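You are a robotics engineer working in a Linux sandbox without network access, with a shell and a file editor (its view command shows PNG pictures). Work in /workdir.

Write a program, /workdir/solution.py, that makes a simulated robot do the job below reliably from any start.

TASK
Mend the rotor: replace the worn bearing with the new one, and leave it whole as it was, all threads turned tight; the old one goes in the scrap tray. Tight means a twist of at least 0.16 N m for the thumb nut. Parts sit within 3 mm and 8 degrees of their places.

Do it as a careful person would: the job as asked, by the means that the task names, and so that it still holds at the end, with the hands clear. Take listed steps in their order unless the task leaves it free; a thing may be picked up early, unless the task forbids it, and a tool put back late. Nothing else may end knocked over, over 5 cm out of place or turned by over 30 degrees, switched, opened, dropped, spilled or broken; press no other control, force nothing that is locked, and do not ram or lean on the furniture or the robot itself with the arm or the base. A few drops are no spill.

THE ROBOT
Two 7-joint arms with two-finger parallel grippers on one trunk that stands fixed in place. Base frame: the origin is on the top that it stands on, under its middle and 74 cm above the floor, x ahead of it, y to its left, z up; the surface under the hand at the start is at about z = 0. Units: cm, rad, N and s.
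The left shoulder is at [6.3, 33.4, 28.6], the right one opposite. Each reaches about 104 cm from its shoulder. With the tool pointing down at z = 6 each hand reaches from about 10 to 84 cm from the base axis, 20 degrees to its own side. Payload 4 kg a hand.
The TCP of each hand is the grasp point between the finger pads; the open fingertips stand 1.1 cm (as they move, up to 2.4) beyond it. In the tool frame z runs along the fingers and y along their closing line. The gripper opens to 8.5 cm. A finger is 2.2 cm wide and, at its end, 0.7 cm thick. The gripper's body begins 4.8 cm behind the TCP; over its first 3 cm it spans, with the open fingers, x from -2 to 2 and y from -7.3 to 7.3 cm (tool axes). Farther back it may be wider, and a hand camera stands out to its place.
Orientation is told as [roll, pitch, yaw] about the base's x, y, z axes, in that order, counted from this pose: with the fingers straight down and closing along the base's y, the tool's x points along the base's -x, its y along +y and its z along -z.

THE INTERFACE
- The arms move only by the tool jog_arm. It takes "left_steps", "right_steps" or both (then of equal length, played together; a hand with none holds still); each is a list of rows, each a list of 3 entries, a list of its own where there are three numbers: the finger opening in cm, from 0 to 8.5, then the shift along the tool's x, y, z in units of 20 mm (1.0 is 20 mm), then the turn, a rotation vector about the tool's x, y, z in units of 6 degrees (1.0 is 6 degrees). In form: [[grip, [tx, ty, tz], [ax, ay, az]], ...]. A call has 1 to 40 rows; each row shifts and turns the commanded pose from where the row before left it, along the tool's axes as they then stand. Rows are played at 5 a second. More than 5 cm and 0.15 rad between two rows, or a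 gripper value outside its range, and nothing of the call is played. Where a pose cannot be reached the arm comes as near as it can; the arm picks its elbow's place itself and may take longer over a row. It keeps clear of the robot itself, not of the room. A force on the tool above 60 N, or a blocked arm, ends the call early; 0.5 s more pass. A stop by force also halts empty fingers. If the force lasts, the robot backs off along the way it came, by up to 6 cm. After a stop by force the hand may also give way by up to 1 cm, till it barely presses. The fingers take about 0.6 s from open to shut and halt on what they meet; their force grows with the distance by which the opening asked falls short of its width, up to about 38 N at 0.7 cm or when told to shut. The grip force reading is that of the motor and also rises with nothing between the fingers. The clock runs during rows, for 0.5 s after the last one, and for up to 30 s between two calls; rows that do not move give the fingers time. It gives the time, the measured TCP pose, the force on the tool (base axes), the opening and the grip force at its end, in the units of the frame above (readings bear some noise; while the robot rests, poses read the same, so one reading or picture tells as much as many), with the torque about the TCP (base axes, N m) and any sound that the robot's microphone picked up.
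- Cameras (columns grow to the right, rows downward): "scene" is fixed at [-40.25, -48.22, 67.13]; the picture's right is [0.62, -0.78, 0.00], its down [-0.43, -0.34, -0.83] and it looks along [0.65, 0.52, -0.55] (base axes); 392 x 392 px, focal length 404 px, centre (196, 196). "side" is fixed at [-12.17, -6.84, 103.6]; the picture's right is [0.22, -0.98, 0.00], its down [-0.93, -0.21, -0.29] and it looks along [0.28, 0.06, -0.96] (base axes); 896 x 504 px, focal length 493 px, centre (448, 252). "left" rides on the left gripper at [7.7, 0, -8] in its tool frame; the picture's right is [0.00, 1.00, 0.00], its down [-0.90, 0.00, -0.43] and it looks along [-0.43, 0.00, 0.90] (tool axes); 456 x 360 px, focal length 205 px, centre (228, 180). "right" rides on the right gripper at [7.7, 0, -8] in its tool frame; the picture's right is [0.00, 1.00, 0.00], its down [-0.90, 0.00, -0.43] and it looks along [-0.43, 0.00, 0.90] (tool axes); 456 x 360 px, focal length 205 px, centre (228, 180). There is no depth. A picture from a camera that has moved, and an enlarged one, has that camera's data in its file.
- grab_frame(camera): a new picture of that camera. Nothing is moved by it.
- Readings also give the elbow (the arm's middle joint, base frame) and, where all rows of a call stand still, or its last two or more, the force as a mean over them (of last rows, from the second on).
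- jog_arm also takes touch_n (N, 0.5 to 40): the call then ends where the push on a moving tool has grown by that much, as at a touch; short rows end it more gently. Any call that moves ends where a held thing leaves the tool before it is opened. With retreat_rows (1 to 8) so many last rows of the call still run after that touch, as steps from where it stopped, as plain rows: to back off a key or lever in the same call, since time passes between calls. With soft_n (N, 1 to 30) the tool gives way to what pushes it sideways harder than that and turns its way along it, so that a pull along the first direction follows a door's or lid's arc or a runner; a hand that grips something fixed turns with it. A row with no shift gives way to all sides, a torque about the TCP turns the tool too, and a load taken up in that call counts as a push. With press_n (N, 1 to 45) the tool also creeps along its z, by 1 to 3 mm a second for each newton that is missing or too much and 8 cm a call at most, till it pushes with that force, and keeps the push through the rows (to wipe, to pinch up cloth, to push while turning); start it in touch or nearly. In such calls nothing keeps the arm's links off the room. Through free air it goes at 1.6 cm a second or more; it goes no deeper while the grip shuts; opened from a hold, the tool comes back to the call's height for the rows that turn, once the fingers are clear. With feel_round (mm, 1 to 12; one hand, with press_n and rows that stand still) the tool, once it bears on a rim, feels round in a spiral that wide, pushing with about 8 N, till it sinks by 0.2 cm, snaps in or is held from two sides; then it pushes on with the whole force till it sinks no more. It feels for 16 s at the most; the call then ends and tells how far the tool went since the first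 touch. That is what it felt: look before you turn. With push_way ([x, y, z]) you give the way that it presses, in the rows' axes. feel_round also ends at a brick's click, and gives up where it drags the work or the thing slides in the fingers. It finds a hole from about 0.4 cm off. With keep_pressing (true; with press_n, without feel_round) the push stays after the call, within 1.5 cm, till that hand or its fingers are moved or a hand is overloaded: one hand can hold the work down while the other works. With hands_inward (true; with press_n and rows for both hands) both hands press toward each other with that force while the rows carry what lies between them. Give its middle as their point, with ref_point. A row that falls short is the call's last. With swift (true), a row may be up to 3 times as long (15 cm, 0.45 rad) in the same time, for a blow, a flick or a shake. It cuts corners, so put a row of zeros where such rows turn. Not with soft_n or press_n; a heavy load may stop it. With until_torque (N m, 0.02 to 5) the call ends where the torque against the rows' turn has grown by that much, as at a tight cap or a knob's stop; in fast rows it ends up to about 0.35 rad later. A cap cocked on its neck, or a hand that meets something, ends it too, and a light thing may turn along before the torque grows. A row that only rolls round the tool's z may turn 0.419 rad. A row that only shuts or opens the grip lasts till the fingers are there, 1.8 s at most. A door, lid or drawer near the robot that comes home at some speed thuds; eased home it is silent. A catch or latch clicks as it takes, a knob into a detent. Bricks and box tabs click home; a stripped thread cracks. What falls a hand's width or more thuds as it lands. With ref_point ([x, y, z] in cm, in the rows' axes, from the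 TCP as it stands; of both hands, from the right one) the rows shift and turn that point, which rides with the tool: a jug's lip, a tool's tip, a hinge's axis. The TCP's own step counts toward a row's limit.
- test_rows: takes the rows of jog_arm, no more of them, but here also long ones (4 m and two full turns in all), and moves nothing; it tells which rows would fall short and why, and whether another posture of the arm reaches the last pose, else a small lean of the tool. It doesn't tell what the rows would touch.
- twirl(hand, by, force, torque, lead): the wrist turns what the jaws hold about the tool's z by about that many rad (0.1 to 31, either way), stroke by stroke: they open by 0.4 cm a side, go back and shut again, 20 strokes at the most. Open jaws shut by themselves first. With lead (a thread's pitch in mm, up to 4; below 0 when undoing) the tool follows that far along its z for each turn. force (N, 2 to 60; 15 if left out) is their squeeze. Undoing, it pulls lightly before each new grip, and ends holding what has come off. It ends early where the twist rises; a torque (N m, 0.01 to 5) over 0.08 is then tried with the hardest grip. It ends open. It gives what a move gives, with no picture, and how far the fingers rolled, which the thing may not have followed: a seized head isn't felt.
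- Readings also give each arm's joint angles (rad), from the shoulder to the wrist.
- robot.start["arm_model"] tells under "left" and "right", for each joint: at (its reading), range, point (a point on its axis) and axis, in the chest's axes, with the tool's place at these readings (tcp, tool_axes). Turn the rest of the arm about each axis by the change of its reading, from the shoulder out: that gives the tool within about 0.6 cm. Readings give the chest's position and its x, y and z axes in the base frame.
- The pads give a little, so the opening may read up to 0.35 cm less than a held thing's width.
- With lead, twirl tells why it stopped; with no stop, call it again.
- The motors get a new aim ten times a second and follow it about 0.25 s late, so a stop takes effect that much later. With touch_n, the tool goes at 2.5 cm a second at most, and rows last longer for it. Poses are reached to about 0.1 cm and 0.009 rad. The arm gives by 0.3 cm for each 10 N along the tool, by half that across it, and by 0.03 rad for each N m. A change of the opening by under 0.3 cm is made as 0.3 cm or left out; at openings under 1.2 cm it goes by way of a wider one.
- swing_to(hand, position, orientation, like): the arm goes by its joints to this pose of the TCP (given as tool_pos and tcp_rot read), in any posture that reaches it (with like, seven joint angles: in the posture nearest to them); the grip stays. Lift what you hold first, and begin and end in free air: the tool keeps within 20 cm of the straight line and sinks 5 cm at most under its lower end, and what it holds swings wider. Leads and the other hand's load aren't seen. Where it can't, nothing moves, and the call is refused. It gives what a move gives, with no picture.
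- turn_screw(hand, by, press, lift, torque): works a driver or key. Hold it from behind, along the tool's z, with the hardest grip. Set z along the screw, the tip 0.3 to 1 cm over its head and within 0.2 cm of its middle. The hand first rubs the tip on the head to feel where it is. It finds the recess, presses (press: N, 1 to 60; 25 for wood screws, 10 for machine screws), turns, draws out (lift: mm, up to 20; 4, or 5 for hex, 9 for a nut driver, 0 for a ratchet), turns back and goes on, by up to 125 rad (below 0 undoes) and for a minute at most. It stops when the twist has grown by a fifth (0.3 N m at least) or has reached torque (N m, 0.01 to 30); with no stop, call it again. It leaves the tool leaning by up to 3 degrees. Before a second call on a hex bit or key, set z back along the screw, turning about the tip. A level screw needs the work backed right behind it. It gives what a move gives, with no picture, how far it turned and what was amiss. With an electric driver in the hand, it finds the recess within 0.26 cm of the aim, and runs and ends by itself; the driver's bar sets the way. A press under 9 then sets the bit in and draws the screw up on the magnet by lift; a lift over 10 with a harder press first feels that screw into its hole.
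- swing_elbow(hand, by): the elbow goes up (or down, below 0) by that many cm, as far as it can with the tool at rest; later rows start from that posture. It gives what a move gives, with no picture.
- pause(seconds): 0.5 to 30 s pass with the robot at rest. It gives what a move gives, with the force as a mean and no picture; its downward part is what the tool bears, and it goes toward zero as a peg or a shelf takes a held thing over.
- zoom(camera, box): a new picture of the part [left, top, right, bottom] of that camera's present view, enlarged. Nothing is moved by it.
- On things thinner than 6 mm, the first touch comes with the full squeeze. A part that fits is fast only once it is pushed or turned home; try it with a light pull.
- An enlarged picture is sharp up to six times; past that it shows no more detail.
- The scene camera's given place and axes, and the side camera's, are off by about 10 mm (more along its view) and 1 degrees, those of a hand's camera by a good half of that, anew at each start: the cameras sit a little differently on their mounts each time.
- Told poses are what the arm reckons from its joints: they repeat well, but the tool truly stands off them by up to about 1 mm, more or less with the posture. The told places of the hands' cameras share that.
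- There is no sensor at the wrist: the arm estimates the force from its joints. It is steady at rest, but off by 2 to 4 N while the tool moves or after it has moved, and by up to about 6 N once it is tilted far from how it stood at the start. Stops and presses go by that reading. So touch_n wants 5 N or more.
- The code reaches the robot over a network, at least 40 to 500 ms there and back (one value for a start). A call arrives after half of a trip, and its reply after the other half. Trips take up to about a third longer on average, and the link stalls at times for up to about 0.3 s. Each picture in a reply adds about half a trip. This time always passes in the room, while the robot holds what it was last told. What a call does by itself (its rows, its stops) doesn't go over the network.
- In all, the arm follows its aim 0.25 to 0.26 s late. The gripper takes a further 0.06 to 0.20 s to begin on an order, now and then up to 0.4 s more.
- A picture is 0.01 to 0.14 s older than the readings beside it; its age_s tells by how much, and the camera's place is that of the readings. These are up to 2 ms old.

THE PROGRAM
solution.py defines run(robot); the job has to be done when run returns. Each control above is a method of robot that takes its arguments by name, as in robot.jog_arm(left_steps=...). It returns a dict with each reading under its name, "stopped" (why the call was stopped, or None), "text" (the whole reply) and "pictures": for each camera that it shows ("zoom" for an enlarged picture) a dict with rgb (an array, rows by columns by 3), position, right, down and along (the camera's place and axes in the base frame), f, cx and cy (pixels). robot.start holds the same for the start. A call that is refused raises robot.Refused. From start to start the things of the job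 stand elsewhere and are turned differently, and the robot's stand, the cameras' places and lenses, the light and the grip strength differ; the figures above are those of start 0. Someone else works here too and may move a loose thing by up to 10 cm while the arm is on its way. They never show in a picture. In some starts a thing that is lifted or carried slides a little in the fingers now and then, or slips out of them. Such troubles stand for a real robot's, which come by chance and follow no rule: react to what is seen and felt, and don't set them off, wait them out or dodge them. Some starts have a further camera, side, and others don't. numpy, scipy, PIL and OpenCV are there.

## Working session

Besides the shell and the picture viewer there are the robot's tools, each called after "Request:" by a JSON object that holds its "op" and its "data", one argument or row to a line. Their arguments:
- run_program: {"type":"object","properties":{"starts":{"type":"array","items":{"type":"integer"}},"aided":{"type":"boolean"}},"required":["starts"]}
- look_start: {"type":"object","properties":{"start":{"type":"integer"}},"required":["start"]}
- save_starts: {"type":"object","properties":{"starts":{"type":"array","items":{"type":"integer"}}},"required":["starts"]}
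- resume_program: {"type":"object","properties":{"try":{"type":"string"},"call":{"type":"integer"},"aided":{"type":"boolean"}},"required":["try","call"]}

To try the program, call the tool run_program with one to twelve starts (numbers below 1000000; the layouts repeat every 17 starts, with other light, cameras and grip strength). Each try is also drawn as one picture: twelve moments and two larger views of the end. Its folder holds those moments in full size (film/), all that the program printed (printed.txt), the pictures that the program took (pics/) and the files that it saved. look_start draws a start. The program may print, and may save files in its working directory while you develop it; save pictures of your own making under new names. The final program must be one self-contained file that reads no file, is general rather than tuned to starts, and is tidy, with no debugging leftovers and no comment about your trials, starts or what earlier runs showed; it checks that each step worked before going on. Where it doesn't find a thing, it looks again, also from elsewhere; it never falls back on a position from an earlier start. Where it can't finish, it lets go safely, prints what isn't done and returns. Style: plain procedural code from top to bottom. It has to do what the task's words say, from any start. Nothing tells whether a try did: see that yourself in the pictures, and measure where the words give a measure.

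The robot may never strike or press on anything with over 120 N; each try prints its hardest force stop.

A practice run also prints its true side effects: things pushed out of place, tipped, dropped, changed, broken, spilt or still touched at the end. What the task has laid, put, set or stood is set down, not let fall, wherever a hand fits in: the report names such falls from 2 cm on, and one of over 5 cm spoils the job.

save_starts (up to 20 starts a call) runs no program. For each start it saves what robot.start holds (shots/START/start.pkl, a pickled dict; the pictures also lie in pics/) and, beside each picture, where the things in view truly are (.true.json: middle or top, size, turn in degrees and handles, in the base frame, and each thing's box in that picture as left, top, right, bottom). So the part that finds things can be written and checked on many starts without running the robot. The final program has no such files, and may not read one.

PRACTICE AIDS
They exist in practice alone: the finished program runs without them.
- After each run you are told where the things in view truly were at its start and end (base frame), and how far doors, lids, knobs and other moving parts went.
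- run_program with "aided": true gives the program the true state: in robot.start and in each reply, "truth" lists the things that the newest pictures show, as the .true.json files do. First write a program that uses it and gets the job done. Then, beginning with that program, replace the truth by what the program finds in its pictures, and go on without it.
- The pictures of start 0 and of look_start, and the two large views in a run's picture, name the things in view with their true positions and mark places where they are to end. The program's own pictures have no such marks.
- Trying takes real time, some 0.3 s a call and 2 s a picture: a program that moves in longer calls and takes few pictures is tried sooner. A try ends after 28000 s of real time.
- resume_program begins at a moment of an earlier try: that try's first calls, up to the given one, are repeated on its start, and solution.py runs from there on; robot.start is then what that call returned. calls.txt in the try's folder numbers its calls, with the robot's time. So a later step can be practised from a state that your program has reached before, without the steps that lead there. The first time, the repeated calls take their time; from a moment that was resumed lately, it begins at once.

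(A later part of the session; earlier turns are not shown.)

```bash
cd /workdir; cat src/a_head.py src/b_see.py
```

```text
"""Mend the spray rotor: take it apart, swap the worn bearing for the new one and build it up again.

One hand does the work while the other arm stands tall out of the way. Lengths are in cm, angles in degrees.
A part's place is the middle of its top face. The hand's yaw is the direction in which its camera stands out,
and its tilt is how far it leans that way.
"""
from contextlib import suppress
from itertools import product
from types import SimpleNamespace

import cv2
import numpy as np
from scipy import ndimage, optimize, signal, spatial
from scipy.spatial.transform import Rotation, Slerp

NUT, RINSE, RING, SPACER, WASH = "thumb nut", "rinse arm", "slide ring", "spacer", "wash arm"
WORN, NEW, TRAY, ROTOR = "worn bearing", "new bearing", "scrap tray", "rotor"
STACK = [NUT, RINSE, RING, SPACER, WASH]

# Ways to hold a part: (dislike, tilt of the hand, how far the hub is from the pads toward the camera,
# yaw of the hand against a spray arm).
ROUND_HOLDS = [(0, 0, 0, 0), (2, -30, 0, 0), (3, -40, 0, 0)]
RINSE_HOLDS = [(0, 0, 0, 0), (1.5, 0, 0, 22), (1.5, 0, 0, -22), (2, -30, 0, 0), (3, -30, 0, 22), (3, -30, 0, -22),
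               (4, -40, 0, 22), (4, -40, 0, -22), (5, -30, 3.5, 0), (6, -40, 3.5, 0)]
WASH_HOLDS = [(0, 0, 3.8, 0), (2, 0, -3.8, 0), (1, -18, 3.6, 0), (3, 15, -3.6, 0), (3, -30, 0, 0), (4, -40, 0, 0),
              (5, -25, 3.4, 0), (7, -40, 3.6, 0), (9, 0, 4.8, 0)]

# top: height of the top face on the spindle; rims: radii of the two edges on that face; bite: how far below it
# the fingertips go; reach and girth: half the length and width of a spray arm.
PARTS = {
    name: SimpleNamespace(top=top, height=height, radius=radius, rims=np.array(rims), bite=bite, reach=reach,
                          girth=girth, colour=colour, holds=holds)
    for name, top, height, radius, rims, bite, reach, girth, colour, holds in [
        (NUT, 13.9, 1.7, 1.7, (1.67, 0.6), 1.4, 0, 0, "green", ROUND_HOLDS),
        (RINSE, 12.1, 2.0, 1.7, (1.67, 0.92), 1.55, 13.5, 0.7, None, RINSE_HOLDS),
        (RING, 10.1, 0.8, 2.0, (1.97, 0.89), 0.68, 0, 0, None, ROUND_HOLDS),
        (SPACER, 9.3, 2.0, 1.35, (1.31, 0.9), 1.4, 0, 0, None, ROUND_HOLDS),
        (WASH, 7.3, 2.6, 2.4, (2.35, 0.92), 2.15, 15.8, 1.65, None, WASH_HOLDS),
        (WORN, 4.7, 1.2, 2.1, (2.08, 0.9), 1.08, 0, 0, "brown", ROUND_HOLDS),
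        (NEW, 4.7, 1.2, 2.1, (2.08, 0.9), 1.08, 0, 0, "blue", ROUND_HOLDS)]}
SPINDLE_TOP = 13.9
ROTOR_SHAPE = [(4.5, 0.5), (3, 3.5), (0.8, SPINDLE_TOP)]  # radius and height of foot, housing and spindle
PITCH = 0.15
TRAY_HALF, TRAY_FLOOR, TRAY_RIM = np.array([6.0, 4.5]), 0.4, 2.6
HUES = {"green": (110, 170), "blue": (200, 245), "red": (-18, 14), "brown": (14, 48)}

TRAVEL_HEIGHT = 19.5  # of the TCP: whatever it carries clears the spindle
FINGER_GAP = 1.3  # how much wider than a part the fingers open
UPPER_ARM, FOREARM, HAND_LENGTH, SHOULDER_HEIGHT = 42.1, 31.4, 30.95, 28.6
MAST_FOOT, MAST_HEAD = np.array([0.0, 0.0, 10.0]), np.array([-19.0, 0.0, 84.0])
MAST_BAR = np.array([[-9.3, 0, 9.5], [4.3, 0, 9.5]])
MAP_HALF, MAP_STEP = 60, 0.5
ALL_YAWS = np.arange(0.0, 360, 15)
UNFIT = 50  # the cost from which a pose is out of the question
DETOUR = 12  # the cost of laying a part down to take it another way
UP = np.array([0.0, 0.0, 1.0])


class Stuck(Exception):
    """The job cannot go on."""


class OutOfReach(Stuck):
    """A part can't be seen or can't be got at."""


class Slipped(Exception):
    """The held part has left the fingers."""


# ---------------------------------------------------------------- geometry

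def heading(yaw):
    """The level unit vector(s) of that yaw."""
    angle = np.radians(yaw)
    return np.stack([np.cos(angle), np.sin(angle), np.zeros_like(angle)], -1)


def azimuth(vector):
    return np.degrees(np.arctan2(vector[..., 1], vector[..., 0]))


def wrapped(angle, period=360):
    return (angle + period / 2) % period - period / 2


def attitude(yaw, tilt=0):
    """The tool's axes, as the columns of a matrix, for one or many yaws and tilts."""
    yaw, tilt = np.broadcast_arrays(yaw, np.radians(tilt))
    ahead, cos, sin = heading(yaw), np.cos(tilt)[..., None], np.sin(tilt)[..., None]
    return np.stack([ahead * cos - UP * sin, heading(yaw - 90), -ahead * sin - UP * cos], -1)


def yaw_and_tilt(axes):
    yaw = azimuth(axes[:, 1]) + 90
    return yaw, np.degrees(np.arctan2(-axes[:, 2] @ heading(yaw), -axes[2, 2]))


def at_height(point, height):
    return np.array([point[0], point[1], height], float)


def fingertip(opening):
    """How far the fingertips stand beyond the TCP."""
    return 5.715 * np.sqrt(1 - (opening / 11.43 - 0.103) ** 2) - 3.285


def make_hold(name, dislike, tilt, along, skew):
    """A way to hold a part, with the part's place in the tool frame."""
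    part = PARTS[name]
    width = 2 * (part.girth if along else part.radius)
    axes, sine = attitude(0, tilt), np.sin(np.radians(tilt))
    tcp = np.array([-sine, 0, 1.1 * abs(sine) - part.bite]) - fingertip(width) * axes[:, 2]
    return SimpleNamespace(name=name, dislike=dislike, tilt=tilt, along=along, skew=skew, width=width,
                           offset=axes.T @ (np.array([along, 0, 0]) - tcp))


HOLDS = {name: [make_hold(name, dislike, tilt, along, skew + end) for dislike, tilt, along, skew in part.holds
                for end in ((0, 180) if part.reach else (0,))] for name, part in PARTS.items()}


def hold_pose(hold, face, yaw):
    """The pose(s) of the tool that put the held part's top face there."""
    axes = attitude(yaw, hold.tilt)
    return face - axes @ hold.offset, axes


def supposing(job, **changes):
    """The job as it would stand with these changes."""
    return SimpleNamespace(**{**vars(job), **changes})


# ---------------------------------------------------------------- pictures

def make_view(job, picture, camera):
    """A picture in neutral colours, with its camera's pose as it is told."""
    rgb = picture["rgb"].astype(np.float32)
    if camera not in job.white:
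        lit = rgb[(rgb.min(-1) > 25) & (rgb.max(-1) < 245)]
        job.white[camera] = np.median(lit.mean(1, keepdims=True) / lit, 0).astype(np.float32)
    return SimpleNamespace(rgb=rgb * job.white[camera], camera=camera, origin=np.array(picture["position"], float),
                           axes=np.column_stack([picture["right"], picture["down"], picture["along"]]),
                           f=picture["f"], centre=np.array([picture["cx"], picture["cy"]], float))


def camera_pose(job, view):
    """The camera's pose, set right by what is known of how it sits on its mount."""
    fault = job.mount_fault.get(view.camera, np.zeros(6))
    return view.origin + view.axes @ fault[:3], view.axes @ Rotation.from_rotvec(fault[3:]).as_matrix()


def project(job, view, points):
    origin, axes = camera_pose(job, view)
    local = (points - origin) @ axes
    return view.centre + view.f * local[..., :2] / np.maximum(local[..., 2:], 1e-3)


def back_project(job, view, pixels, height):
    origin, axes = camera_pose(job, view)
    rays = (pixels - view.centre) / view.f @ axes[:, :2].T + axes[:, 2]
    return origin + rays * (height - origin[2]) / np.minimum(rays[..., 2:], -1e-3)


def sample(job, view, image, points):
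    """The image's values at a two-dimensional array of points; zero out of view."""
    pixels = np.clip(project(job, view, points) - 0.5, -9, 9999).astype(np.float32)
    return cv2.remap(image, pixels[..., 0], pixels[..., 1], cv2.INTER_LINEAR)


def level_grid(middle, half, step):
    ticks = np.arange(-round(half / step), round(half / step) + 1) * step
    x, y = np.meshgrid(ticks, ticks)
    return middle + np.stack([x, y, 0 * x], -1)


def grab(job, camera=None):
    camera = camera or job.hand
    return make_view(job, job.robot.grab_frame(camera=camera)["pictures"][camera], camera)


def close_up(job, point, half):
    """An enlarged picture of the hand's camera that spans so many cm to each side of the point."""
    lens = job.lenses[job.hand]
    local = (job.axes.T @ (point - job.pos) - lens.origin) @ lens.axes
    middle = lens.centre + lens.f * local[:2] / local[2]
    span = lens.f * (half + 0.8) * np.linalg.norm(local) / local[2] ** 2
    box = np.r_[np.maximum(middle - span, 0), np.minimum(middle + span, 2 * lens.centre)]
    if min(box[2:] - box[:2]) < 20:
        return grab(job)
    return make_view(job, job.robot.zoom(camera=job.hand, box=[int(v) for v in box])["pictures"]["zoom"], job.hand)


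def coloured(rgb, colour, glare=False):
    """Where a picture has that colour; with glare, also where a reflection has made it pale."""
    hue, saturation, value = np.moveaxis(cv2.cvtColor(rgb / 255, cv2.COLOR_RGB2HSV), -1, 0)
    low, high = HUES[colour]
    pale = (0.5 if colour in ("red", "blue") else 0.25) * (0.4 if glare else 1)
    return ((hue - low) % 360 < high - low) & (saturation > pale) & (value * saturation > 0.06)


def colour_spots(job, view, name):
    """(doubt, place) of the patches that have the thing's colour and size and aren't printed on paper."""
    part = PARTS.get(name, SimpleNamespace(colour="red", radius=5.5, height=TRAY_RIM))
    top = part.top if name == NUT else part.height
    depth = 1.0 if name == NUT else part.height
    mask = coloured(view.rgb, part.colour)
    grey = view.rgb.mean(-1)
    patches, _ = ndimage.label(ndimage.binary_dilation(mask, iterations=2))
    spots = []
    for index in np.nonzero(np.bincount(patches[mask], minlength=1) >= 12)[0]:
        patch = mask & (patches == index)
        middle = np.argwhere(patch).mean(0)[::-1] + 0.5
        place = at_height(back_project(job, view, middle, top - depth / 2), top)
        if np.hypot(*place[:2]) > 75:
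            continue
        rim = place + part.radius * heading(np.arange(0, 360, 20))
        outline = project(job, view, np.vstack([rim, rim - depth * UP])).astype(np.float32)
        size = patch.sum() / (0.9 * cv2.contourArea(cv2.convexHull(outline)))
        away = ndimage.distance_transform_edt(~patch) / np.ptp(outline[:, 0])
        around = grey[(away > 0.2) & (away < (0.4 if name == TRAY else 1.2))]
        paper = np.mean(around > 1.25 * view.rgb[patch].max(1).mean())
        if 0.25 < size < 1.6 and paper < 0.7:
            spots.append((abs(np.log(size)) + 1.5 * paper, place))
    return sorted(spots, key=lambda spot: spot[0])


def slopes(image):
    """Gradients of the three colours' logarithms, as complex numbers."""
    logs = np.log(image + 15)
    return sum(unit * ndimage.gaussian_filter(logs, (1.2, 1.2, 0), order=order)
               for unit, order in ((1, (0, 1, 0)), (1j, (1, 0, 0))))


def fit_rims(slope, rims, middle, scale):
    """Refine the middle and the scale of circles with these radii (pixels) to the steepest slopes near them."""
    rays = heading(np.arange(0, 360, 5))[:, :2]
    for window in (5, 3):
        shifts, terms, misses = np.linspace(-window, window, 31), [], []
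        for rim in rims:
            probes = (middle + rays[:, None] * (scale * rim + shifts)[:, None]).astype(np.float32)
            across = sum(cv2.remap(np.float32(values), probes[..., 0], probes[..., 1], cv2.INTER_LINEAR)
                         * rays[:, axis, None, None] for axis, values in enumerate((slope.real, slope.imag)))
            strength = np.linalg.norm(across, axis=-1)
            peak = strength.argmax(1)
            seen = (peak > 0) & (peak < 30) & (strength.max(1) > 0.012)
            terms.append(np.column_stack([rays, np.full(len(rays), rim)])[seen])
            misses.append(shifts[peak][seen])
        terms, misses = np.vstack(terms), np.concatenate(misses)
        change = optimize.least_squares(lambda x: terms @ x - misses, np.zeros(3), loss="cauchy", f_scale=0.7).x
        middle, scale = middle + change[:2], scale + change[2]
    return middle, scale


def find_face(job, view, name, guess, search):
    """The middle of the part's top face, from its two round edges, within so many cm of the guess; or None.

    It is taken to be as high as the guess, unless a close look shows it clearly larger or smaller than that.
    """
    part, close = PARTS[name], search < 2
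    scales = np.arange(0.92, 1.19, 0.02) if close else [1.0]
    step = max(0.025, 0.5 * np.linalg.norm(guess - view.origin) / view.f)
    size = int(scales[-1] * part.rims[0] / step) + 6
    grid = level_grid(guess, search + size * step, step)
    image = sample(job, view, view.rgb, grid)
    slope = slopes(image)
    edges = (slope ** 2).sum(-1)
    edges /= abs(edges) + 0.015 ** 2
    spokes = level_grid(np.zeros(3), size * step, step) @ [1, 1j, 0] + 1e-9
    face = (abs(spokes) > part.rims[1]) & (abs(spokes) < part.rims[0])
    tint = coloured(image, part.colour, close) if part.colour else ~np.any([coloured(image, c) for c in HUES], 0)
    if name == SPACER and not close:
        tint &= image.sum(-1) < 1.25 * np.median(view.rgb.sum(-1))
    likely = signal.fftconvolve(tint, face / face.sum(), "valid") > 0.6
    if not close:
        middles = grid[size:-size, size:-size]
        likely &= gaps(job, middles, [name, ROTOR, TRAY], from_above=True) > 0
        if not part.colour:
            likely &= map_value(job, job.big_room, middles) > 0
    scores = []
    for scale in scales:
        rings = [np.exp(-0.5 * ((abs(spokes) - scale * rim) / (1.6 * step)) ** 2) for rim in part.rims]
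        fits = [signal.fftconvolve(edges, ring / ring.sum() * spokes.conj() / spokes, "valid").real for ring in rings]
        scores.append(np.sqrt(np.maximum(fits, 0).prod(0)) * likely - abs(scale - 1) / 2)
    if np.max(scores) < (0.28 if close else 0.4 if part.colour else 0.5):
        return None
    index, row, column = np.unravel_index(np.argmax(scores), np.shape(scores))
    middle, scale = fit_rims(slope, part.rims / step, np.array([column, row]) + size, scales[index])
    face, origin = grid[0, 0] + step * np.append(middle, 0), camera_pose(job, view)[0]
    return origin + (face - origin) / scale if close and abs(scale - 1) > 0.07 else face


def arm_yaw(job, views, name, face, guess=0, span=90):
    """The yaw at which a spray arm with its hub there stands out best from what is beside it."""
    part = PARTS[name]
    yaws = guess + np.arange(-span - 4, span + 4.1, 0.5)
    stations = np.linspace(4, part.reach - 1.2, 18)
    girth = part.girth - (0.025 * (stations - 4) if name == WASH else 0 * stations)
    stations, girth = np.r_[stations, -stations], np.r_[girth, girth]
    axis = face - UP * part.height / 2 + heading(yaws)[:, None] * stations[:, None]
    across = heading(yaws + 90)[:, None]
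    score = np.zeros(len(yaws))
    for view in views:
        logs = np.log(view.rgb.mean(-1) + 15)
        for side in (-1, 1):
            inner, outer = (sample(job, view, logs, axis + side * across * (girth + shift)[:, None])
                            for shift in (-0.4, 0.45))
            score += np.where((inner > 0) & (outer > 0), np.clip(inner - outer, -0.3, 0.3), 0).sum(1)
        if name == RINSE:
            brass = cv2.GaussianBlur(np.float32(coloured(view.rgb, "brown")), (0, 0), 1)
            nozzles = face + heading(yaws)[:, None] * np.array([-11.5, -6.5, 6.5, 11.5])[:, None]
            score += 4 * sample(job, view, brass, nozzles).sum(1)
    return yaws[8:-8][ndimage.gaussian_filter1d(score, 2)[8:-8].argmax()]


def find_tray(job, view, guess):
    """The middle and yaw of the tray's rim, if it shows near the guess; or None."""
    grid = level_grid(at_height(guess, TRAY_RIM), 16 + TRAY_HALF[0], 0.2)
    mask = coloured(sample(job, view, view.rgb, grid), "red")
    spokes, best = level_grid(np.zeros(3), TRAY_HALF[0] + 3, 0.2), (0.6, None)
    for yaw in range(0, 180, 2):
        outside = (abs(spokes @ heading(yaw + np.array([0, 90])).T) - TRAY_HALF).max(-1)
        rim, around = (outside > -1) & (outside < 0), (outside > 0) & (outside < 1)
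        fit = signal.fftconvolve(mask, rim / rim.sum() - around / around.sum(), "same")
        if fit.max() > best[0]:
            best = fit.max(), SimpleNamespace(face=grid.reshape(-1, 3)[fit.argmax()], yaw=yaw)
    return best[1]


def table_votes(job, view):
    """For each cell of the map: 1 if this view shows bare table there, -1 if something else, 0 if it is hidden."""
    grid = level_grid(job.spindle, MAP_HALF, MAP_STEP)
    origin, axes = camera_pose(job, view)
    fingers = hand_spheres(view.opening)
    spheres = [np.column_stack([view.pos + fingers[:, :3] @ view.tool.T, fingers[:, 3] + 0.5])[fingers[:, 2] > -8]]
    rods = [(MAST_FOOT, MAST_HEAD, 2.4), (*MAST_BAR, 3.0)] + [(base, base + 50 * UP, 5) for base in job.bases.values()]
    spheres += [np.column_stack([np.linspace(first, last, 50), np.full(50, radius)]) for first, last, radius in rods]
    hidden = np.zeros(view.rgb.shape[:2], np.uint8)
    for *middle, radius in np.vstack(spheres):
        depth = (middle - origin) @ axes[:, 2]
        if depth > 0.5 * np.linalg.norm(middle - origin):
            spot = project(job, view, np.array(middle))
            cv2.circle(hidden, (int(spot[0]), int(spot[1])), int(1.2 * view.f * radius / depth), 1, -1)
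    shown = sample(job, view, 1 - np.float32(hidden), grid) > 0.99
    shown &= np.linalg.norm(grid - origin, axis=-1) < 2 * origin[2]
    image = sample(job, view, cv2.GaussianBlur(view.rgb, (0, 0), 1), grid) + 5
    near = shown & (np.linalg.norm(grid - at_height(origin, 0), axis=-1) < 30)
    tone = np.log(image / np.percentile(image[near], 40, axis=0))
    return shown * np.where((tone.mean(-1) < 0.55) & (np.ptp(tone, axis=-1) < 0.25), 1, -1)


def room_around(cells):
    """Each cell's distance to the nearest of these."""
    return ndimage.distance_transform_edt(~cells) * MAP_STEP if cells.any() else np.full(cells.shape, 99.0)


def update_map(job):
    """From all views so far: how far each cell is from anything but bare table, and from big unknown things."""
    grid = level_grid(job.spindle, MAP_HALF, MAP_STEP)
    votes = sum(table_votes(job, view) for view in job.overviews)
    strange = (votes < 0) & (np.linalg.norm(grid - job.spindle, axis=-1) > 19)
    if TRAY in job.places:
        strange &= np.linalg.norm(grid - at_height(job.places[TRAY].face, 0), axis=-1) > 8
    cores = room_around(~strange) > 1.2
    patches, _ = ndimage.label(room_around(cores) < 5.5)
    big = np.zeros(cores.shape, np.uint8)
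    for index in np.nonzero(np.bincount(patches[cores], minlength=1) * MAP_STEP ** 2 > 25)[0]:
        cv2.fillConvexPoly(big, cv2.convexHull(np.argwhere((cores & (patches == index)).T).astype(np.int32)), 1)
    job.big_room = room_around(big > 0) - 1.5
    job.bare_room = np.minimum(room_around(votes <= 0), job.big_room)


def map_value(job, cells, points):
    index = (points[..., :2] - job.spindle[:2] + MAP_HALF) / MAP_STEP
    index = np.clip(np.round(index).astype(int), 0, len(cells) - 1)
    return cells[index[..., 1], index[..., 0]]
```

```bash
cd /workdir; cat -n src/c_plan.py
```

```text
     1	# ---------------------------------------------------------------- room for the hand
     2	
     3	def hand_spheres(opening):
     4	    """Spheres (x, y, z, radius) in the tool frame that fill out the hand and the wrist."""
     5	    tip, half = fingertip(opening), opening / 2
     6	    spheres = [(0, 0, -9.5, 3.9), (0, 0, -13, 4.2), (8.3, 0, -9.3, 1.9), (5.5, 0, -10.5, 1.3), (-4.2, 0, -10, 2.2)]
     7	    spheres += [(0, 0, z, 4.8) for z in (-17.5, -22, -26.5, -31)]
     8	    for side in (-1, 1):
     9	        spheres += [(x, side * (half + 0.35), tip - back, 0.6) for x in (-0.55, 0.55) for back in (0.6, 1.7, 2.8)]
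    10	        spheres += [(0, side * (half + 1.2), tip - 4.5, 1.6), (0, side * min(half + 2.0, 5.3), -4.8, 2.0),
    11	                    (0, side * 3.2, -7.3, 2.3), (6, side * 2.6, -16, 2.1)]
    12	    return np.array(spheres)
    13	
    14	
    15	def part_spheres(name, yaw):
    16	    """Spheres that fill out a part, from the middle of its top face."""
    17	    part = PARTS[name]
    18	    spheres = [(0, 0, -part.height / 2, part.radius)]
    19	    if part.reach:
    20	        radius = max(part.girth - 0.3, 0.9)
    21	        spheres += [(*(heading(yaw) * along - UP * part.height / 2), radius)
    22	                    for along in np.linspace(radius - part.reach, part.reach - radius, 12)]
    23	    return np.array(spheres)
    24	
    25	
    26	def spheres_at(pos, axes, opening, hold):
    27	    """The middles, for each of many poses, and the radii of spheres that fill out the hand and what it holds."""
    28	    spheres = hand_spheres(opening)
    29	    if hold:
    30	        load = part_spheres(hold.name, -hold.skew)
    31	        load[:, :3] = hold.offset + load[:, :3] @ attitude(0, hold.tilt)
    32	        spheres = np.vstack([spheres, load])
    33	    return pos[:, None] + spheres[:, :3] @ axes.transpose(0, 2, 1), spheres[:, 3]
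    34	
    35	
    36	def obstacles(job, skip):
    37	    """All that is known to stand around, as upright slabs with round ends: (end, end, radius, foot, top)."""
    38	    slabs = [((0, 0), (0, 0), 5.3, 0, 8.5), ((-9.3, 0), (4.3, 0), 2.8, 8.5, 10.5)]
    39	    for hand, base in job.bases.items():
    40	        slabs += [(base, base, 4.8, 0, 17), (base, base, 5.4, 17, 34 if hand == job.hand else 45)]
    41	    if ROTOR not in skip and job.spindle is not None:
    42	        slabs += [(job.spindle, job.spindle, radius, 0, top) for radius, top in ROTOR_SHAPE]
    43	    for name, place in [*job.places.items(), *job.reserved.items()]:
    44	        if name in skip or (ROTOR in skip and on_spindle(job, place)):
    45	            continue
    46	        if name == TRAY:
    47	            along, across = heading(place.yaw) * TRAY_HALF[0], heading(place.yaw + 90) * TRAY_HALF[1]
    48	            corners = place.face + np.array([along + across, along - across, -along - across, across - along])
    49	            slabs += [(corners[index - 1], corners[index], 0.4, 0, TRAY_RIM) for index in range(4)]
    50	        else:
    51	            part, top = PARTS[name], place.face[2]
    52	            arm = heading(place.yaw) * max(part.reach - part.girth, 0)
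    53	            slabs += [(place.face, place.face, part.radius, top - part.height, top),
    54	                      (place.face - arm, place.face + arm, part.girth, top - part.height, top)]
    55	    return slabs
    56	
    57	
    58	def on_spindle(job, place):
    59	    return np.linalg.norm((place.face - job.spindle)[:2]) < 0.7
    60	
    61	
    62	def mast_gaps(points):
    63	    mast = MAST_HEAD - MAST_FOOT
    64	    share = np.clip((points - MAST_FOOT) @ mast / (mast @ mast), 0, 1)
    65	    return np.linalg.norm(points - MAST_FOOT - share[..., None] * mast, axis=-1) - 1.9
    66	
    67	
    68	def gaps(job, points, skip, from_above=False):
    69	    """The points' distances to the nearest obstacle; from above, heights don't count."""
    70	    flat, height, nearest = points[..., 0] + 1j * points[..., 1], points[..., 2], mast_gaps(points)
    71	    for first, last, radius, foot, top in obstacles(job, skip):
    72	        first, line = complex(*first[:2]), complex(*last[:2]) - complex(*first[:2])
    73	        share = np.clip(((flat - first) / line).real, 0, 1) if line else 0
    74	        beside = abs(flat - first - share * line) - radius
    75	        over = np.full_like(beside, -99) if from_above else np.maximum(height - top, foot - height)
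    76	        nearest = np.minimum(nearest, np.where((beside > 0) & (over > 0), np.hypot(beside, over),
    77	                                               np.maximum(beside, over)))
    78	    return nearest
    79	
    80	
    81	def beyond(corners, points):
    82	    """How far the points lie outside of the corners' outline as seen from above, and in which direction."""
    83	    sides = spatial.ConvexHull(np.array(corners)[:, :2]).equations
    84	    over = points[..., :2] @ sides[:, :2].T + sides[:, 2]
    85	    return over.max(-1), sides[over.argmax(-1), :2]
    86	
    87	
    88	def wrist_azimuth(job, pos, axes):
    89	    return azimuth(pos - HAND_LENGTH * axes[..., 2] - job.bases[job.hand])
    90	
    91	
    92	def pose_costs(job, pos, axes, opening, hold=None, skip=()):
    93	    """How bad each of many poses is, by its room and by how near the arm comes to its limits, elbow up."""
    94	    shoulder = at_height(job.bases[job.hand], SHOULDER_HEIGHT)
    95	    wrist = pos - HAND_LENGTH * axes[:, :, 2]
    96	    span, facing = np.linalg.norm(wrist - shoulder, axis=1), wrist_azimuth(job, pos, axes)
    97	    slope = np.arcsin((wrist - shoulder)[:, 2] / span) + np.arccos(
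    98	        np.clip((UPPER_ARM ** 2 + span ** 2 - FOREARM ** 2) / (2 * UPPER_ARM * span), -1, 1))
    99	    elbow = shoulder + UPPER_ARM * (heading(facing) * np.cos(slope)[:, None] + UP * np.sin(slope)[:, None])
   100	    ahead, left = (wrist - elbow) / FOREARM, heading(facing + 90)
   101	    turn = np.stack([np.cross(left, ahead), left, ahead], 1) @ axes  # of the hand against the forearm
   102	    swivel, bend = abs(azimuth(turn[:, :, 2])), np.degrees(np.arccos(np.clip(turn[:, 2, 2], -1, 1)))
   103	    roll = abs(wrapped(azimuth(axes[:, :, 1]) + 90 - facing))
   104	
   105	    points, radii = spheres_at(pos, axes, opening, hold)
   106	    forearm = wrist[:, None] + (elbow - wrist)[:, None] * np.array([0.2, 0.4, 0.6, 0.8, 1.0])[:, None]
   107	    points, radii = np.hstack([points, forearm]), np.append(radii, np.full(5, 4.5))
   108	    room = (gaps(job, points, skip) - radii).min(1)
   109	
   110	    cost = np.maximum(3 - room, 0) ** 2 / 3
   111	    cost += np.maximum(np.maximum(28 - span, span - 67), 0) / 2 + np.maximum(abs(azimuth(turn[:, 2])) - 140, 0) / 12
   112	    cost += np.maximum(25 - bend, 0) / 2 + np.maximum(swivel - 100, 0) / 10  # a straight wrist may flip over
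   113	    arm, idle = points[:, radii > 4.4], next(base for hand, base in job.bases.items() if hand != job.hand)
   114	    cost += 2 * np.maximum(14.5 - np.linalg.norm((arm - idle)[..., :2], axis=-1).min(1), 0)
   115	    cost += np.maximum(12 - mast_gaps(arm[:, 2:]).min(1), 0)  # the elbow would swing out to dodge the mast
   116	    cost += np.clip(beyond(job.indoors + job.table, arm)[0].max(1) + 2, 0, 15) ** 2 / 8  # a wall may stand there
   117	    cost += UNFIT * ((room < 0.15) | (span < 24.8) | (span > 72.3) | (abs(facing) > 165))
   118	    cost += UNFIT * ((swivel > 150) | (bend > 114) | (roll > 169))
   119	    if job.big_room is not None:
   120	        beside = np.where(points[..., 2] - radii < 29, map_value(job, job.big_room, points) - radii, 99).min(1)
   121	        cost += np.minimum(np.maximum(4 - beside, 0) ** 2 / 2, 30)
   122	    return cost
   123	
   124	
   125	def site_costs(job, hold, face, yaws, skip, loaded=False):
   126	    """How bad it is to work on a part at that place with each of the yaws, going straight down and up."""
   127	    pos, axes = hold_pose(hold, face, yaws)
   128	    if ROTOR in skip and hold.name in (WORN, NEW) and not hold.tilt:
   129	        return np.full(len(pos), UNFIT)  # a bearing sits so low that the palm has to lean past the spindle
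   130	    lifted = loaded or ROTOR not in skip
   131	    way_up = (TRAVEL_HEIGHT - pos[:, 2:]) * UP
   132	    return np.max([pose_costs(job, pos + share * way_up, axes, hold.width + FINGER_GAP, hold if load else None, skip)
   133	                   for share, load in ((0, loaded), (1 / 3, lifted), (1, lifted))], 0)
   134	
   135	
   136	def turns_to(job, pos, axes):
   137	    """By how much the yaw has to change to get to the pose(s) without passing the wrist's stop."""
   138	    yaw, facing = yaw_and_tilt(job.axes)[0], wrist_azimuth(job, job.pos, job.axes)
   139	    joint = np.degrees(reading(job, "joint angles")[6]) * job.senses[job.hand]
   140	    roll = joint + wrapped(yaw - facing - joint)
   141	    new_facing = wrist_azimuth(job, pos, axes)
   142	    return new_facing - facing + wrapped(azimuth(axes[..., 1]) + 90 - new_facing) - roll
   143	
   144	
   145	def candidate_routes(start, end):
   146	    """Ways between two states (x, y, z, yaw, tilt) that bulge out, turn early or late and may stand the hand upright.
   147	
   148	    Each is a list of states, two to a row.
   149	    """
   150	    share = np.linspace(0, 1, 25)
   151	    midway = np.minimum(1.3 * np.sin(np.pi * share), 1)
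   152	    bulges = [(0, 0)] + [(size, yaw) for size in (7, 14, 22, 30) for yaw in range(0, 360, 45)]
   153	    timings = np.clip([share, 2 * share, 2 * share - 1, 2 * share - 0.5], 0, 1)
   154	    for (size, yaw), timing, upright in product(bulges, timings, range(1 + (abs(start[4] + end[4]) > 30))):
   155	        progress = np.clip(0.5 + (share - 0.5) * (1 + size / 45), 0, 1)
   156	        route = start + (end - start) * np.column_stack([progress, progress, share, timing, timing])
   157	        route[:, :3] += size * heading(yaw) * midway[:, None]
   158	        route[:, 4] *= 1 - 0.75 * upright * midway
   159	        steps = np.diff(route, axis=0)
   160	        rows = np.maximum(np.linalg.norm(steps[:, :3], axis=1) / 4, np.linalg.norm(steps[:, 3:], axis=1) / 7.8)
   161	        rows = np.r_[0, np.cumsum(rows + 1e-6)]
   162	        marks = np.linspace(0, rows[-1], 2 * int(rows[-1]) + 3)
   163	        yield np.column_stack([np.interp(marks, rows, column) for column in route.T])
   164	
   165	
   166	def find_route(job, pos, axes, then=()):
   167	    """A clear way to the pose, as a list of poses, that the arm can follow and go on from; or None."""
   168	    start = np.r_[job.pos, yaw_and_tilt(job.axes)]
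   169	    end = np.r_[pos, start[3] + turns_to(job, pos, axes), yaw_and_tilt(axes)[1]]
   170	    ranked = []
   171	    for route in candidate_routes(start, end):
   172	        if len(ranked) > 2 and 0.04 * len(route) > ranked[2][0]:
   173	            continue
   174	        sweep = route[:, :3], attitude(route[:, 3], route[:, 4]), job.held.width if job.held else 5.5, job.held
   175	        costs = pose_costs(job, *sweep)
   176	        worst, excess = costs.max() - max(costs[0], costs[-1]), np.maximum(costs - min(costs[0], costs[-1]), 0)
   177	        if worst < 20:
   178	            points, radii = spheres_at(*sweep)
   179	            rooms = (gaps(job, points, []) - radii).min(1)
   180	            squeeze = min(rooms[0], rooms[-1], 1.5) - min(rooms.min(), 1.5)
   181	            overhang = max(beyond(job.table, route)[0].max(), 0) if job.held else 0
   182	            ranked.append((worst + 2 * excess.mean() + 10 * squeeze + 0.2 * overhang + 0.04 * len(route), route))
   183	            ranked.sort(key=lambda entry: entry[0])
   184	    for _, route in ranked[:3]:
   185	        poses = [(state[:3], attitude(*state[3:])) for state in route[2::2]]
   186	        if in_reach(job, poses[::-3][::-1] + list(then)):
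   187	            return poses
   188	    return None
   189	
   190	
   191	# ---------------------------------------------------------------- moving
   192	
   193	def reading(job, name):
   194	    return np.array(job.reply[f"{job.hand}_{name}"], float)
   195	
   196	
   197	def read_pose(job):
   198	    job.pos = reading(job, "tool_pos")
   199	    job.axes = Rotation.from_euler("xyz", reading(job, "tcp_rot")).as_matrix() @ attitude(180)
   200	
   201	
   202	def rows_through(job, poses, step, turn):
   203	    """Rows that lead the tool through the poses, each at most so long (cm) and turning so much (rad).
   204	
   205	    The arm keeps its aim in whole tenths of a millimetre. So do the rows, or the rounding would add up.
   206	    """
   207	    pos, axes, rows = job.pos.round(2), job.axes, []
   208	    for next_pos, next_axes in poses:
   209	        spin = Rotation.from_matrix(axes.T @ next_axes).as_rotvec()
   210	        count = int(max(np.linalg.norm(next_pos - pos) / step, np.linalg.norm(spin) / turn)) + 1
   211	        for point in np.linspace(pos, next_pos, count + 1)[1:].round(2):
   212	            rows.append([float(job.opening), (axes.T @ (point - pos) / 2).tolist(),
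   213	                         (np.degrees(spin) / count / 6).tolist()])
   214	            pos, axes = point, axes @ Rotation.from_rotvec(spin / count).as_matrix()
   215	    return rows
   216	
   217	
   218	def in_reach(job, poses):
   219	    rows = rows_through(job, poses, 15, 0.6)
   220	    return "every row is in reach" in job.robot.test_rows(**{f"{job.hand}_steps": rows[:40]})["text"]
   221	
   222	
   223	def move(job, poses, step=4.5, turn=0.145, still=0, **guards):
   224	    """Lead the tool through the poses; tells whether it got to the end."""
   225	    rows = rows_through(job, poses, step, turn) + [[float(job.opening), [0, 0, 0], [0, 0, 0]]] * still
   226	    job.pos, job.axes = poses[-1]
   227	    for first in range(0, len(rows), 40):
   228	        job.reply = job.robot.jog_arm(**{f"{job.hand}_steps": rows[first:first + 40]}, **guards)
   229	        arrived = not job.reply["stopped"] and "out of reach" not in job.reply["text"]
   230	        if not arrived:
   231	            read_pose(job)
   232	            break
   233	    if job.held and (reading(job, "width") < 0.7 * job.held.width or "left the tool" in job.reply["text"]):
   234	        raise Slipped
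   235	    if job.reply["stopped"] and not guards:
   236	        job.bumps += 1
   237	        if job.bumps > 3:
   238	            raise Stuck("the hand keeps running into something")
   239	    return arrived
   240	
   241	
   242	def shift(job, by, **options):
   243	    return move(job, [(job.pos + by, job.axes)], **options)
   244	
   245	
   246	def set_fingers(job, opening):
   247	    job.opening = opening
   248	    shift(job, 0)
   249	
   250	
   251	def rise(job, **guards):
   252	    """Go straight up to the height of travel; tells whether the hand is about there."""
   253	    top = at_height(job.pos, TRAVEL_HEIGHT)
   254	    if job.pos[2] < top[2] - 0.3:
   255	        way = [(at_height(job.pos, min(job.pos[2] + 1.5, top[2])), job.axes), (top, job.axes)]
   256	        move(job, way, step=0.5 if guards else 3.0, **guards)
   257	    return job.pos[2] > top[2] - 1.8
   258	
   259	
   260	def lower(job, height):
   261	    """Feel the way down to where the TCP should come to rest; tells how far above that it is held up."""
   262	    push = 7
   263	    for _ in range(6):
   264	        before = job.pos[2]
   265	        near = before < height + 0.75
   266	        goal = at_height(job.pos, height - 0.6 if near else height + 0.5)
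   267	        if move(job, [(goal, job.axes)], step=0.13 if near else 0.5, touch_n=push - 2 * near):
   268	            if near:
   269	                break
   270	        elif job.pos[2] < height + 0.2 or (push > 7 and job.pos[2] > before - 0.2):
   271	            break
   272	        else:
   273	            push = 12
   274	    return reading(job, "tool_pos")[2] - height
   275	
   276	
   277	def swing(job, pos, axes, joints):
   278	    """Go to the pose in the posture nearest to these joint angles, if the arm can."""
   279	    turn = Rotation.from_matrix(axes @ attitude(180).T).as_euler("xyz")
   280	    with suppress(job.robot.Refused):
   281	        job.reply = job.robot.swing_to(hand=job.hand, position=pos.tolist(), orientation=turn.tolist(),
   282	                                       like=[float(angle) for angle in joints])
   283	        read_pose(job)
   284	
   285	
   286	def arm_at(job, joints):
   287	    """By the arm's model: a point on each joint and then the TCP; each joint's axis and then the tool's three."""
   288	    model = job.robot.start["arm_model"][job.hand]
   289	    points = np.vstack([model["point"], model["tcp"]]) + job.robot.start["chest position"]
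   290	    lines = np.vstack([model["axis"], model["tool_axes"]])
   291	    for index in range(6, -1, -1):
   292	        turn = cv2.Rodrigues(lines[index] * (joints[index] - model["at"][index]))[0]
   293	        points[index:] = points[index] + (points[index:] - points[index]) @ turn.T
   294	        lines[index:] = lines[index:] @ turn.T
   295	    return points, lines
   296	
   297	
   298	def solve_joints(job, joints, pos, axes, free=True):
   299	    """The joint angles at a pose close by, with the least change of the free joints, as the arm finds them."""
   300	    for _ in range(3):
   301	        points, lines = arm_at(job, joints)
   302	        miss = np.r_[(pos - points[7]) / 100, Rotation.from_matrix(axes @ lines[7:]).as_rotvec()]
   303	        rates = np.hstack([np.cross(lines[:7], points[7] - points[:7]) / 100, lines[:7]]).T * free
   304	        joints = joints + rates.T @ np.linalg.solve(rates @ rates.T + 1e-4 * np.eye(6), miss)
   305	    return joints
   306	
   307	
   308	def elbow_stray(job, joints):
   309	    """How far the elbow is to one side of the line from shoulder to wrist; twice that where a wall may stand."""
   310	    elbow, _, wrist = arm_at(job, joints)[0][3:6]
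   311	    base, outside = job.bases[job.hand], beyond(job.indoors + job.table, elbow)[0] > 0
   312	    return abs((elbow - base) @ heading(azimuth(wrist - base) + 90)) * (1 + outside)
   313	
   314	
   315	def mend_posture(job):
   316	    """Bring the elbow back up if it has strayed, by untwisting the upper arm, and the wrist if it has flipped over."""
   317	    joints, pose = reading(job, "joint angles"), (job.pos, job.axes)
   318	    if elbow_stray(job, joints) < 5 and joints[5] > 0:
   319	        return
   320	    for twist in np.linspace(joints[2], 0, 9):
   321	        joints[2] = twist
   322	        joints = solve_joints(job, joints, *pose, np.arange(7) != 2)
   323	    if joints[5] > 0:
   324	        return swing(job, *pose, joints)
   325	    joints[4:] = wrapped(joints[4:] * [1, -1, 1] + [np.pi, 0, np.pi], 2 * np.pi)
   326	    shift(job, 5 * UP)
   327	    swing(job, job.pos, job.axes, joints)
   328	    move(job, [pose])
   329	
   330	
   331	def travel(job, route):
   332	    """Follow a route, halting to mend the posture now and then, and where the elbow would stray or the wrist flip."""
   333	    while route:
   334	        joints = before = reading(job, "joint angles")
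   335	        for count, pose in enumerate(route[:10], 1):
   336	            joints = solve_joints(job, joints, *pose)
   337	            if count > 2 and (elbow_stray(job, joints) > 8 or joints[5] < 0 < before[5]):
   338	                break
   339	        if not move(job, route[:count]):
   340	            return False
   341	        mend_posture(job)
   342	        route = route[count:]
   343	    return True
   344	
   345	
   346	def go_to_best(job, pos, axes, costs, drop=0.0, hover=0.0, tries=10):
   347	    """Travel to the best of the poses from which the tool can also sink by drop, and sink until hover is left."""
   348	    if not rise(job):
   349	        return None
   350	    drop = np.broadcast_to(drop, len(pos))
   351	    for index in np.argsort(costs + abs(turns_to(job, pos, axes)) / 150)[:tries]:
   352	        if costs[index] >= UNFIT:
   353	            break
   354	        route = find_route(job, pos[index], axes[index], [(pos[index] - drop[index] * UP, axes[index])])
   355	        if route and hover is None:
   356	            return index
   357	        if route and travel(job, route) and shift(job, min(hover - drop[index], 0) * UP):
   358	            read_pose(job)
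   359	            return index
   360	    return None
   361	
   362	
   363	def approach(job, hold, face, yaws, skip, hover=None):
   364	    """Go over a place, in two legs if need be, and tell the yaw chosen, or None. Without hover, only try it out."""
   365	    yaws = np.atleast_1d(yaws)
   366	    pos, axes = hold_pose(hold, face, yaws)
   367	    above = np.column_stack([pos[:, :2], np.full(len(pos), TRAVEL_HEIGHT)])
   368	    costs = site_costs(job, hold, face, yaws, skip, loaded=bool(job.held) and ROTOR not in skip)
   369	    index = go_to_best(job, above, axes, costs, TRAVEL_HEIGHT - pos[:, 2], hover)
   370	    if index is None and hover is not None and costs.min() < UNFIT and look_down(job, face, 28):
   371	        index = go_to_best(job, above, axes, costs, TRAVEL_HEIGHT - pos[:, 2], hover)
   372	    return None if index is None else yaws[index]
   373	
   374	
   375	def look_down(job, point, height=24, yaws=ALL_YAWS, back=3):
   376	    """A wide picture that shows the point clear of the fingers; or None if the hand can't get there.
   377	
   378	    An upright hand stands so many cm back from the point, a leaning one farther.
   379	    """
   380	    choices = [(at_height(point - (back - 0.35 * tilt + behind) * heading(yaw) + beside * heading(yaw + 90), height),
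   381	                attitude(yaw, tilt), 0.3 * np.hypot(behind, beside) + abs(tilt) / 15)
   382	               for yaw in yaws for tilt in ([job.held.tilt] if job.held else [0, -25])
   383	               for behind in (-4, 0, 7) for beside in (-14, -7, 0, 7, 14)]
   384	    pos, axes, dislike = (np.array(column) for column in zip(*choices))
   385	    if go_to_best(job, pos, axes, dislike + pose_costs(job, pos, axes, 5.5, job.held)) is None:
   386	        return None
   387	    view = grab(job)
   388	    view.pos, view.tool, view.opening = job.pos, job.axes, reading(job, "width")
   389	    return view
   390	
   391	
   392	def stand_aside(job):
   393	    """Stretch the arm up over its base, leaning away from the rotor if that is close by."""
   394	    shift(job, max(32 - job.pos[2], 0) * UP)
   395	    base = job.bases[job.hand]
   396	    facing = azimuth(job.spindle - base)
   397	    start, yaw = wrist_azimuth(job, job.pos, job.axes), yaw_and_tilt(job.axes)[0]
   398	    swivel = Rotation.from_euler("zyz", [-facing, -75, facing], degrees=True).as_matrix()
   399	    blend = Slerp([0, 1], Rotation.from_matrix([job.axes, swivel @ attitude(yaw + facing - start)]))
   400	    wrists = np.linspace(job.pos - HAND_LENGTH * job.axes[:, 2], at_height(base + 16 * heading(facing), 97), 11)
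   401	    way = [(wrist + HAND_LENGTH * axes[:, 2], axes)
   402	           for wrist, axes in zip(wrists, blend(np.linspace(0, 1, 11)).as_matrix())]
   403	    move(job, way[1:])
   404	    joints = reading(job, "joint angles")
   405	    job.parked[job.hand] = SimpleNamespace(way=way, joints=joints)
   406	    if np.linalg.norm(job.spindle - base) < 14:
   407	        sense = job.senses[job.hand]
   408	        axes = attitude(facing, -90) @ Rotation.from_euler("z", -joints[6] * sense).as_matrix()
   409	        swing(job, at_height(base + 15.6 * heading(facing), 98), axes,
   410	              [np.radians(facing) * sense, -0.44, 0, 0.52, 0, 1.49, joints[6]])
   411	
   412	
   413	def use_hand(job, hand):
   414	    job.hand = hand
   415	    job.opening = min(float(reading(job, "width")), 8.5)
   416	    read_pose(job)
   417	
   418	
   419	def change_hands(job, hand):
   420	    """Stand the other arm aside and get this one ready to work."""
   421	    for other in job.bases:
   422	        if other != hand and other not in job.parked:
   423	            use_hand(job, other)
   424	            stand_aside(job)
   425	    if hand != job.hand:
   426	        use_hand(job, hand)
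   427	    if hand in job.parked:
   428	        parked = job.parked.pop(hand)
   429	        if np.linalg.norm(job.pos - parked.way[-1][0]) > 10:
   430	            swing(job, *parked.way[-1], parked.joints)
   431	        move(job, parked.way[::-1])
```

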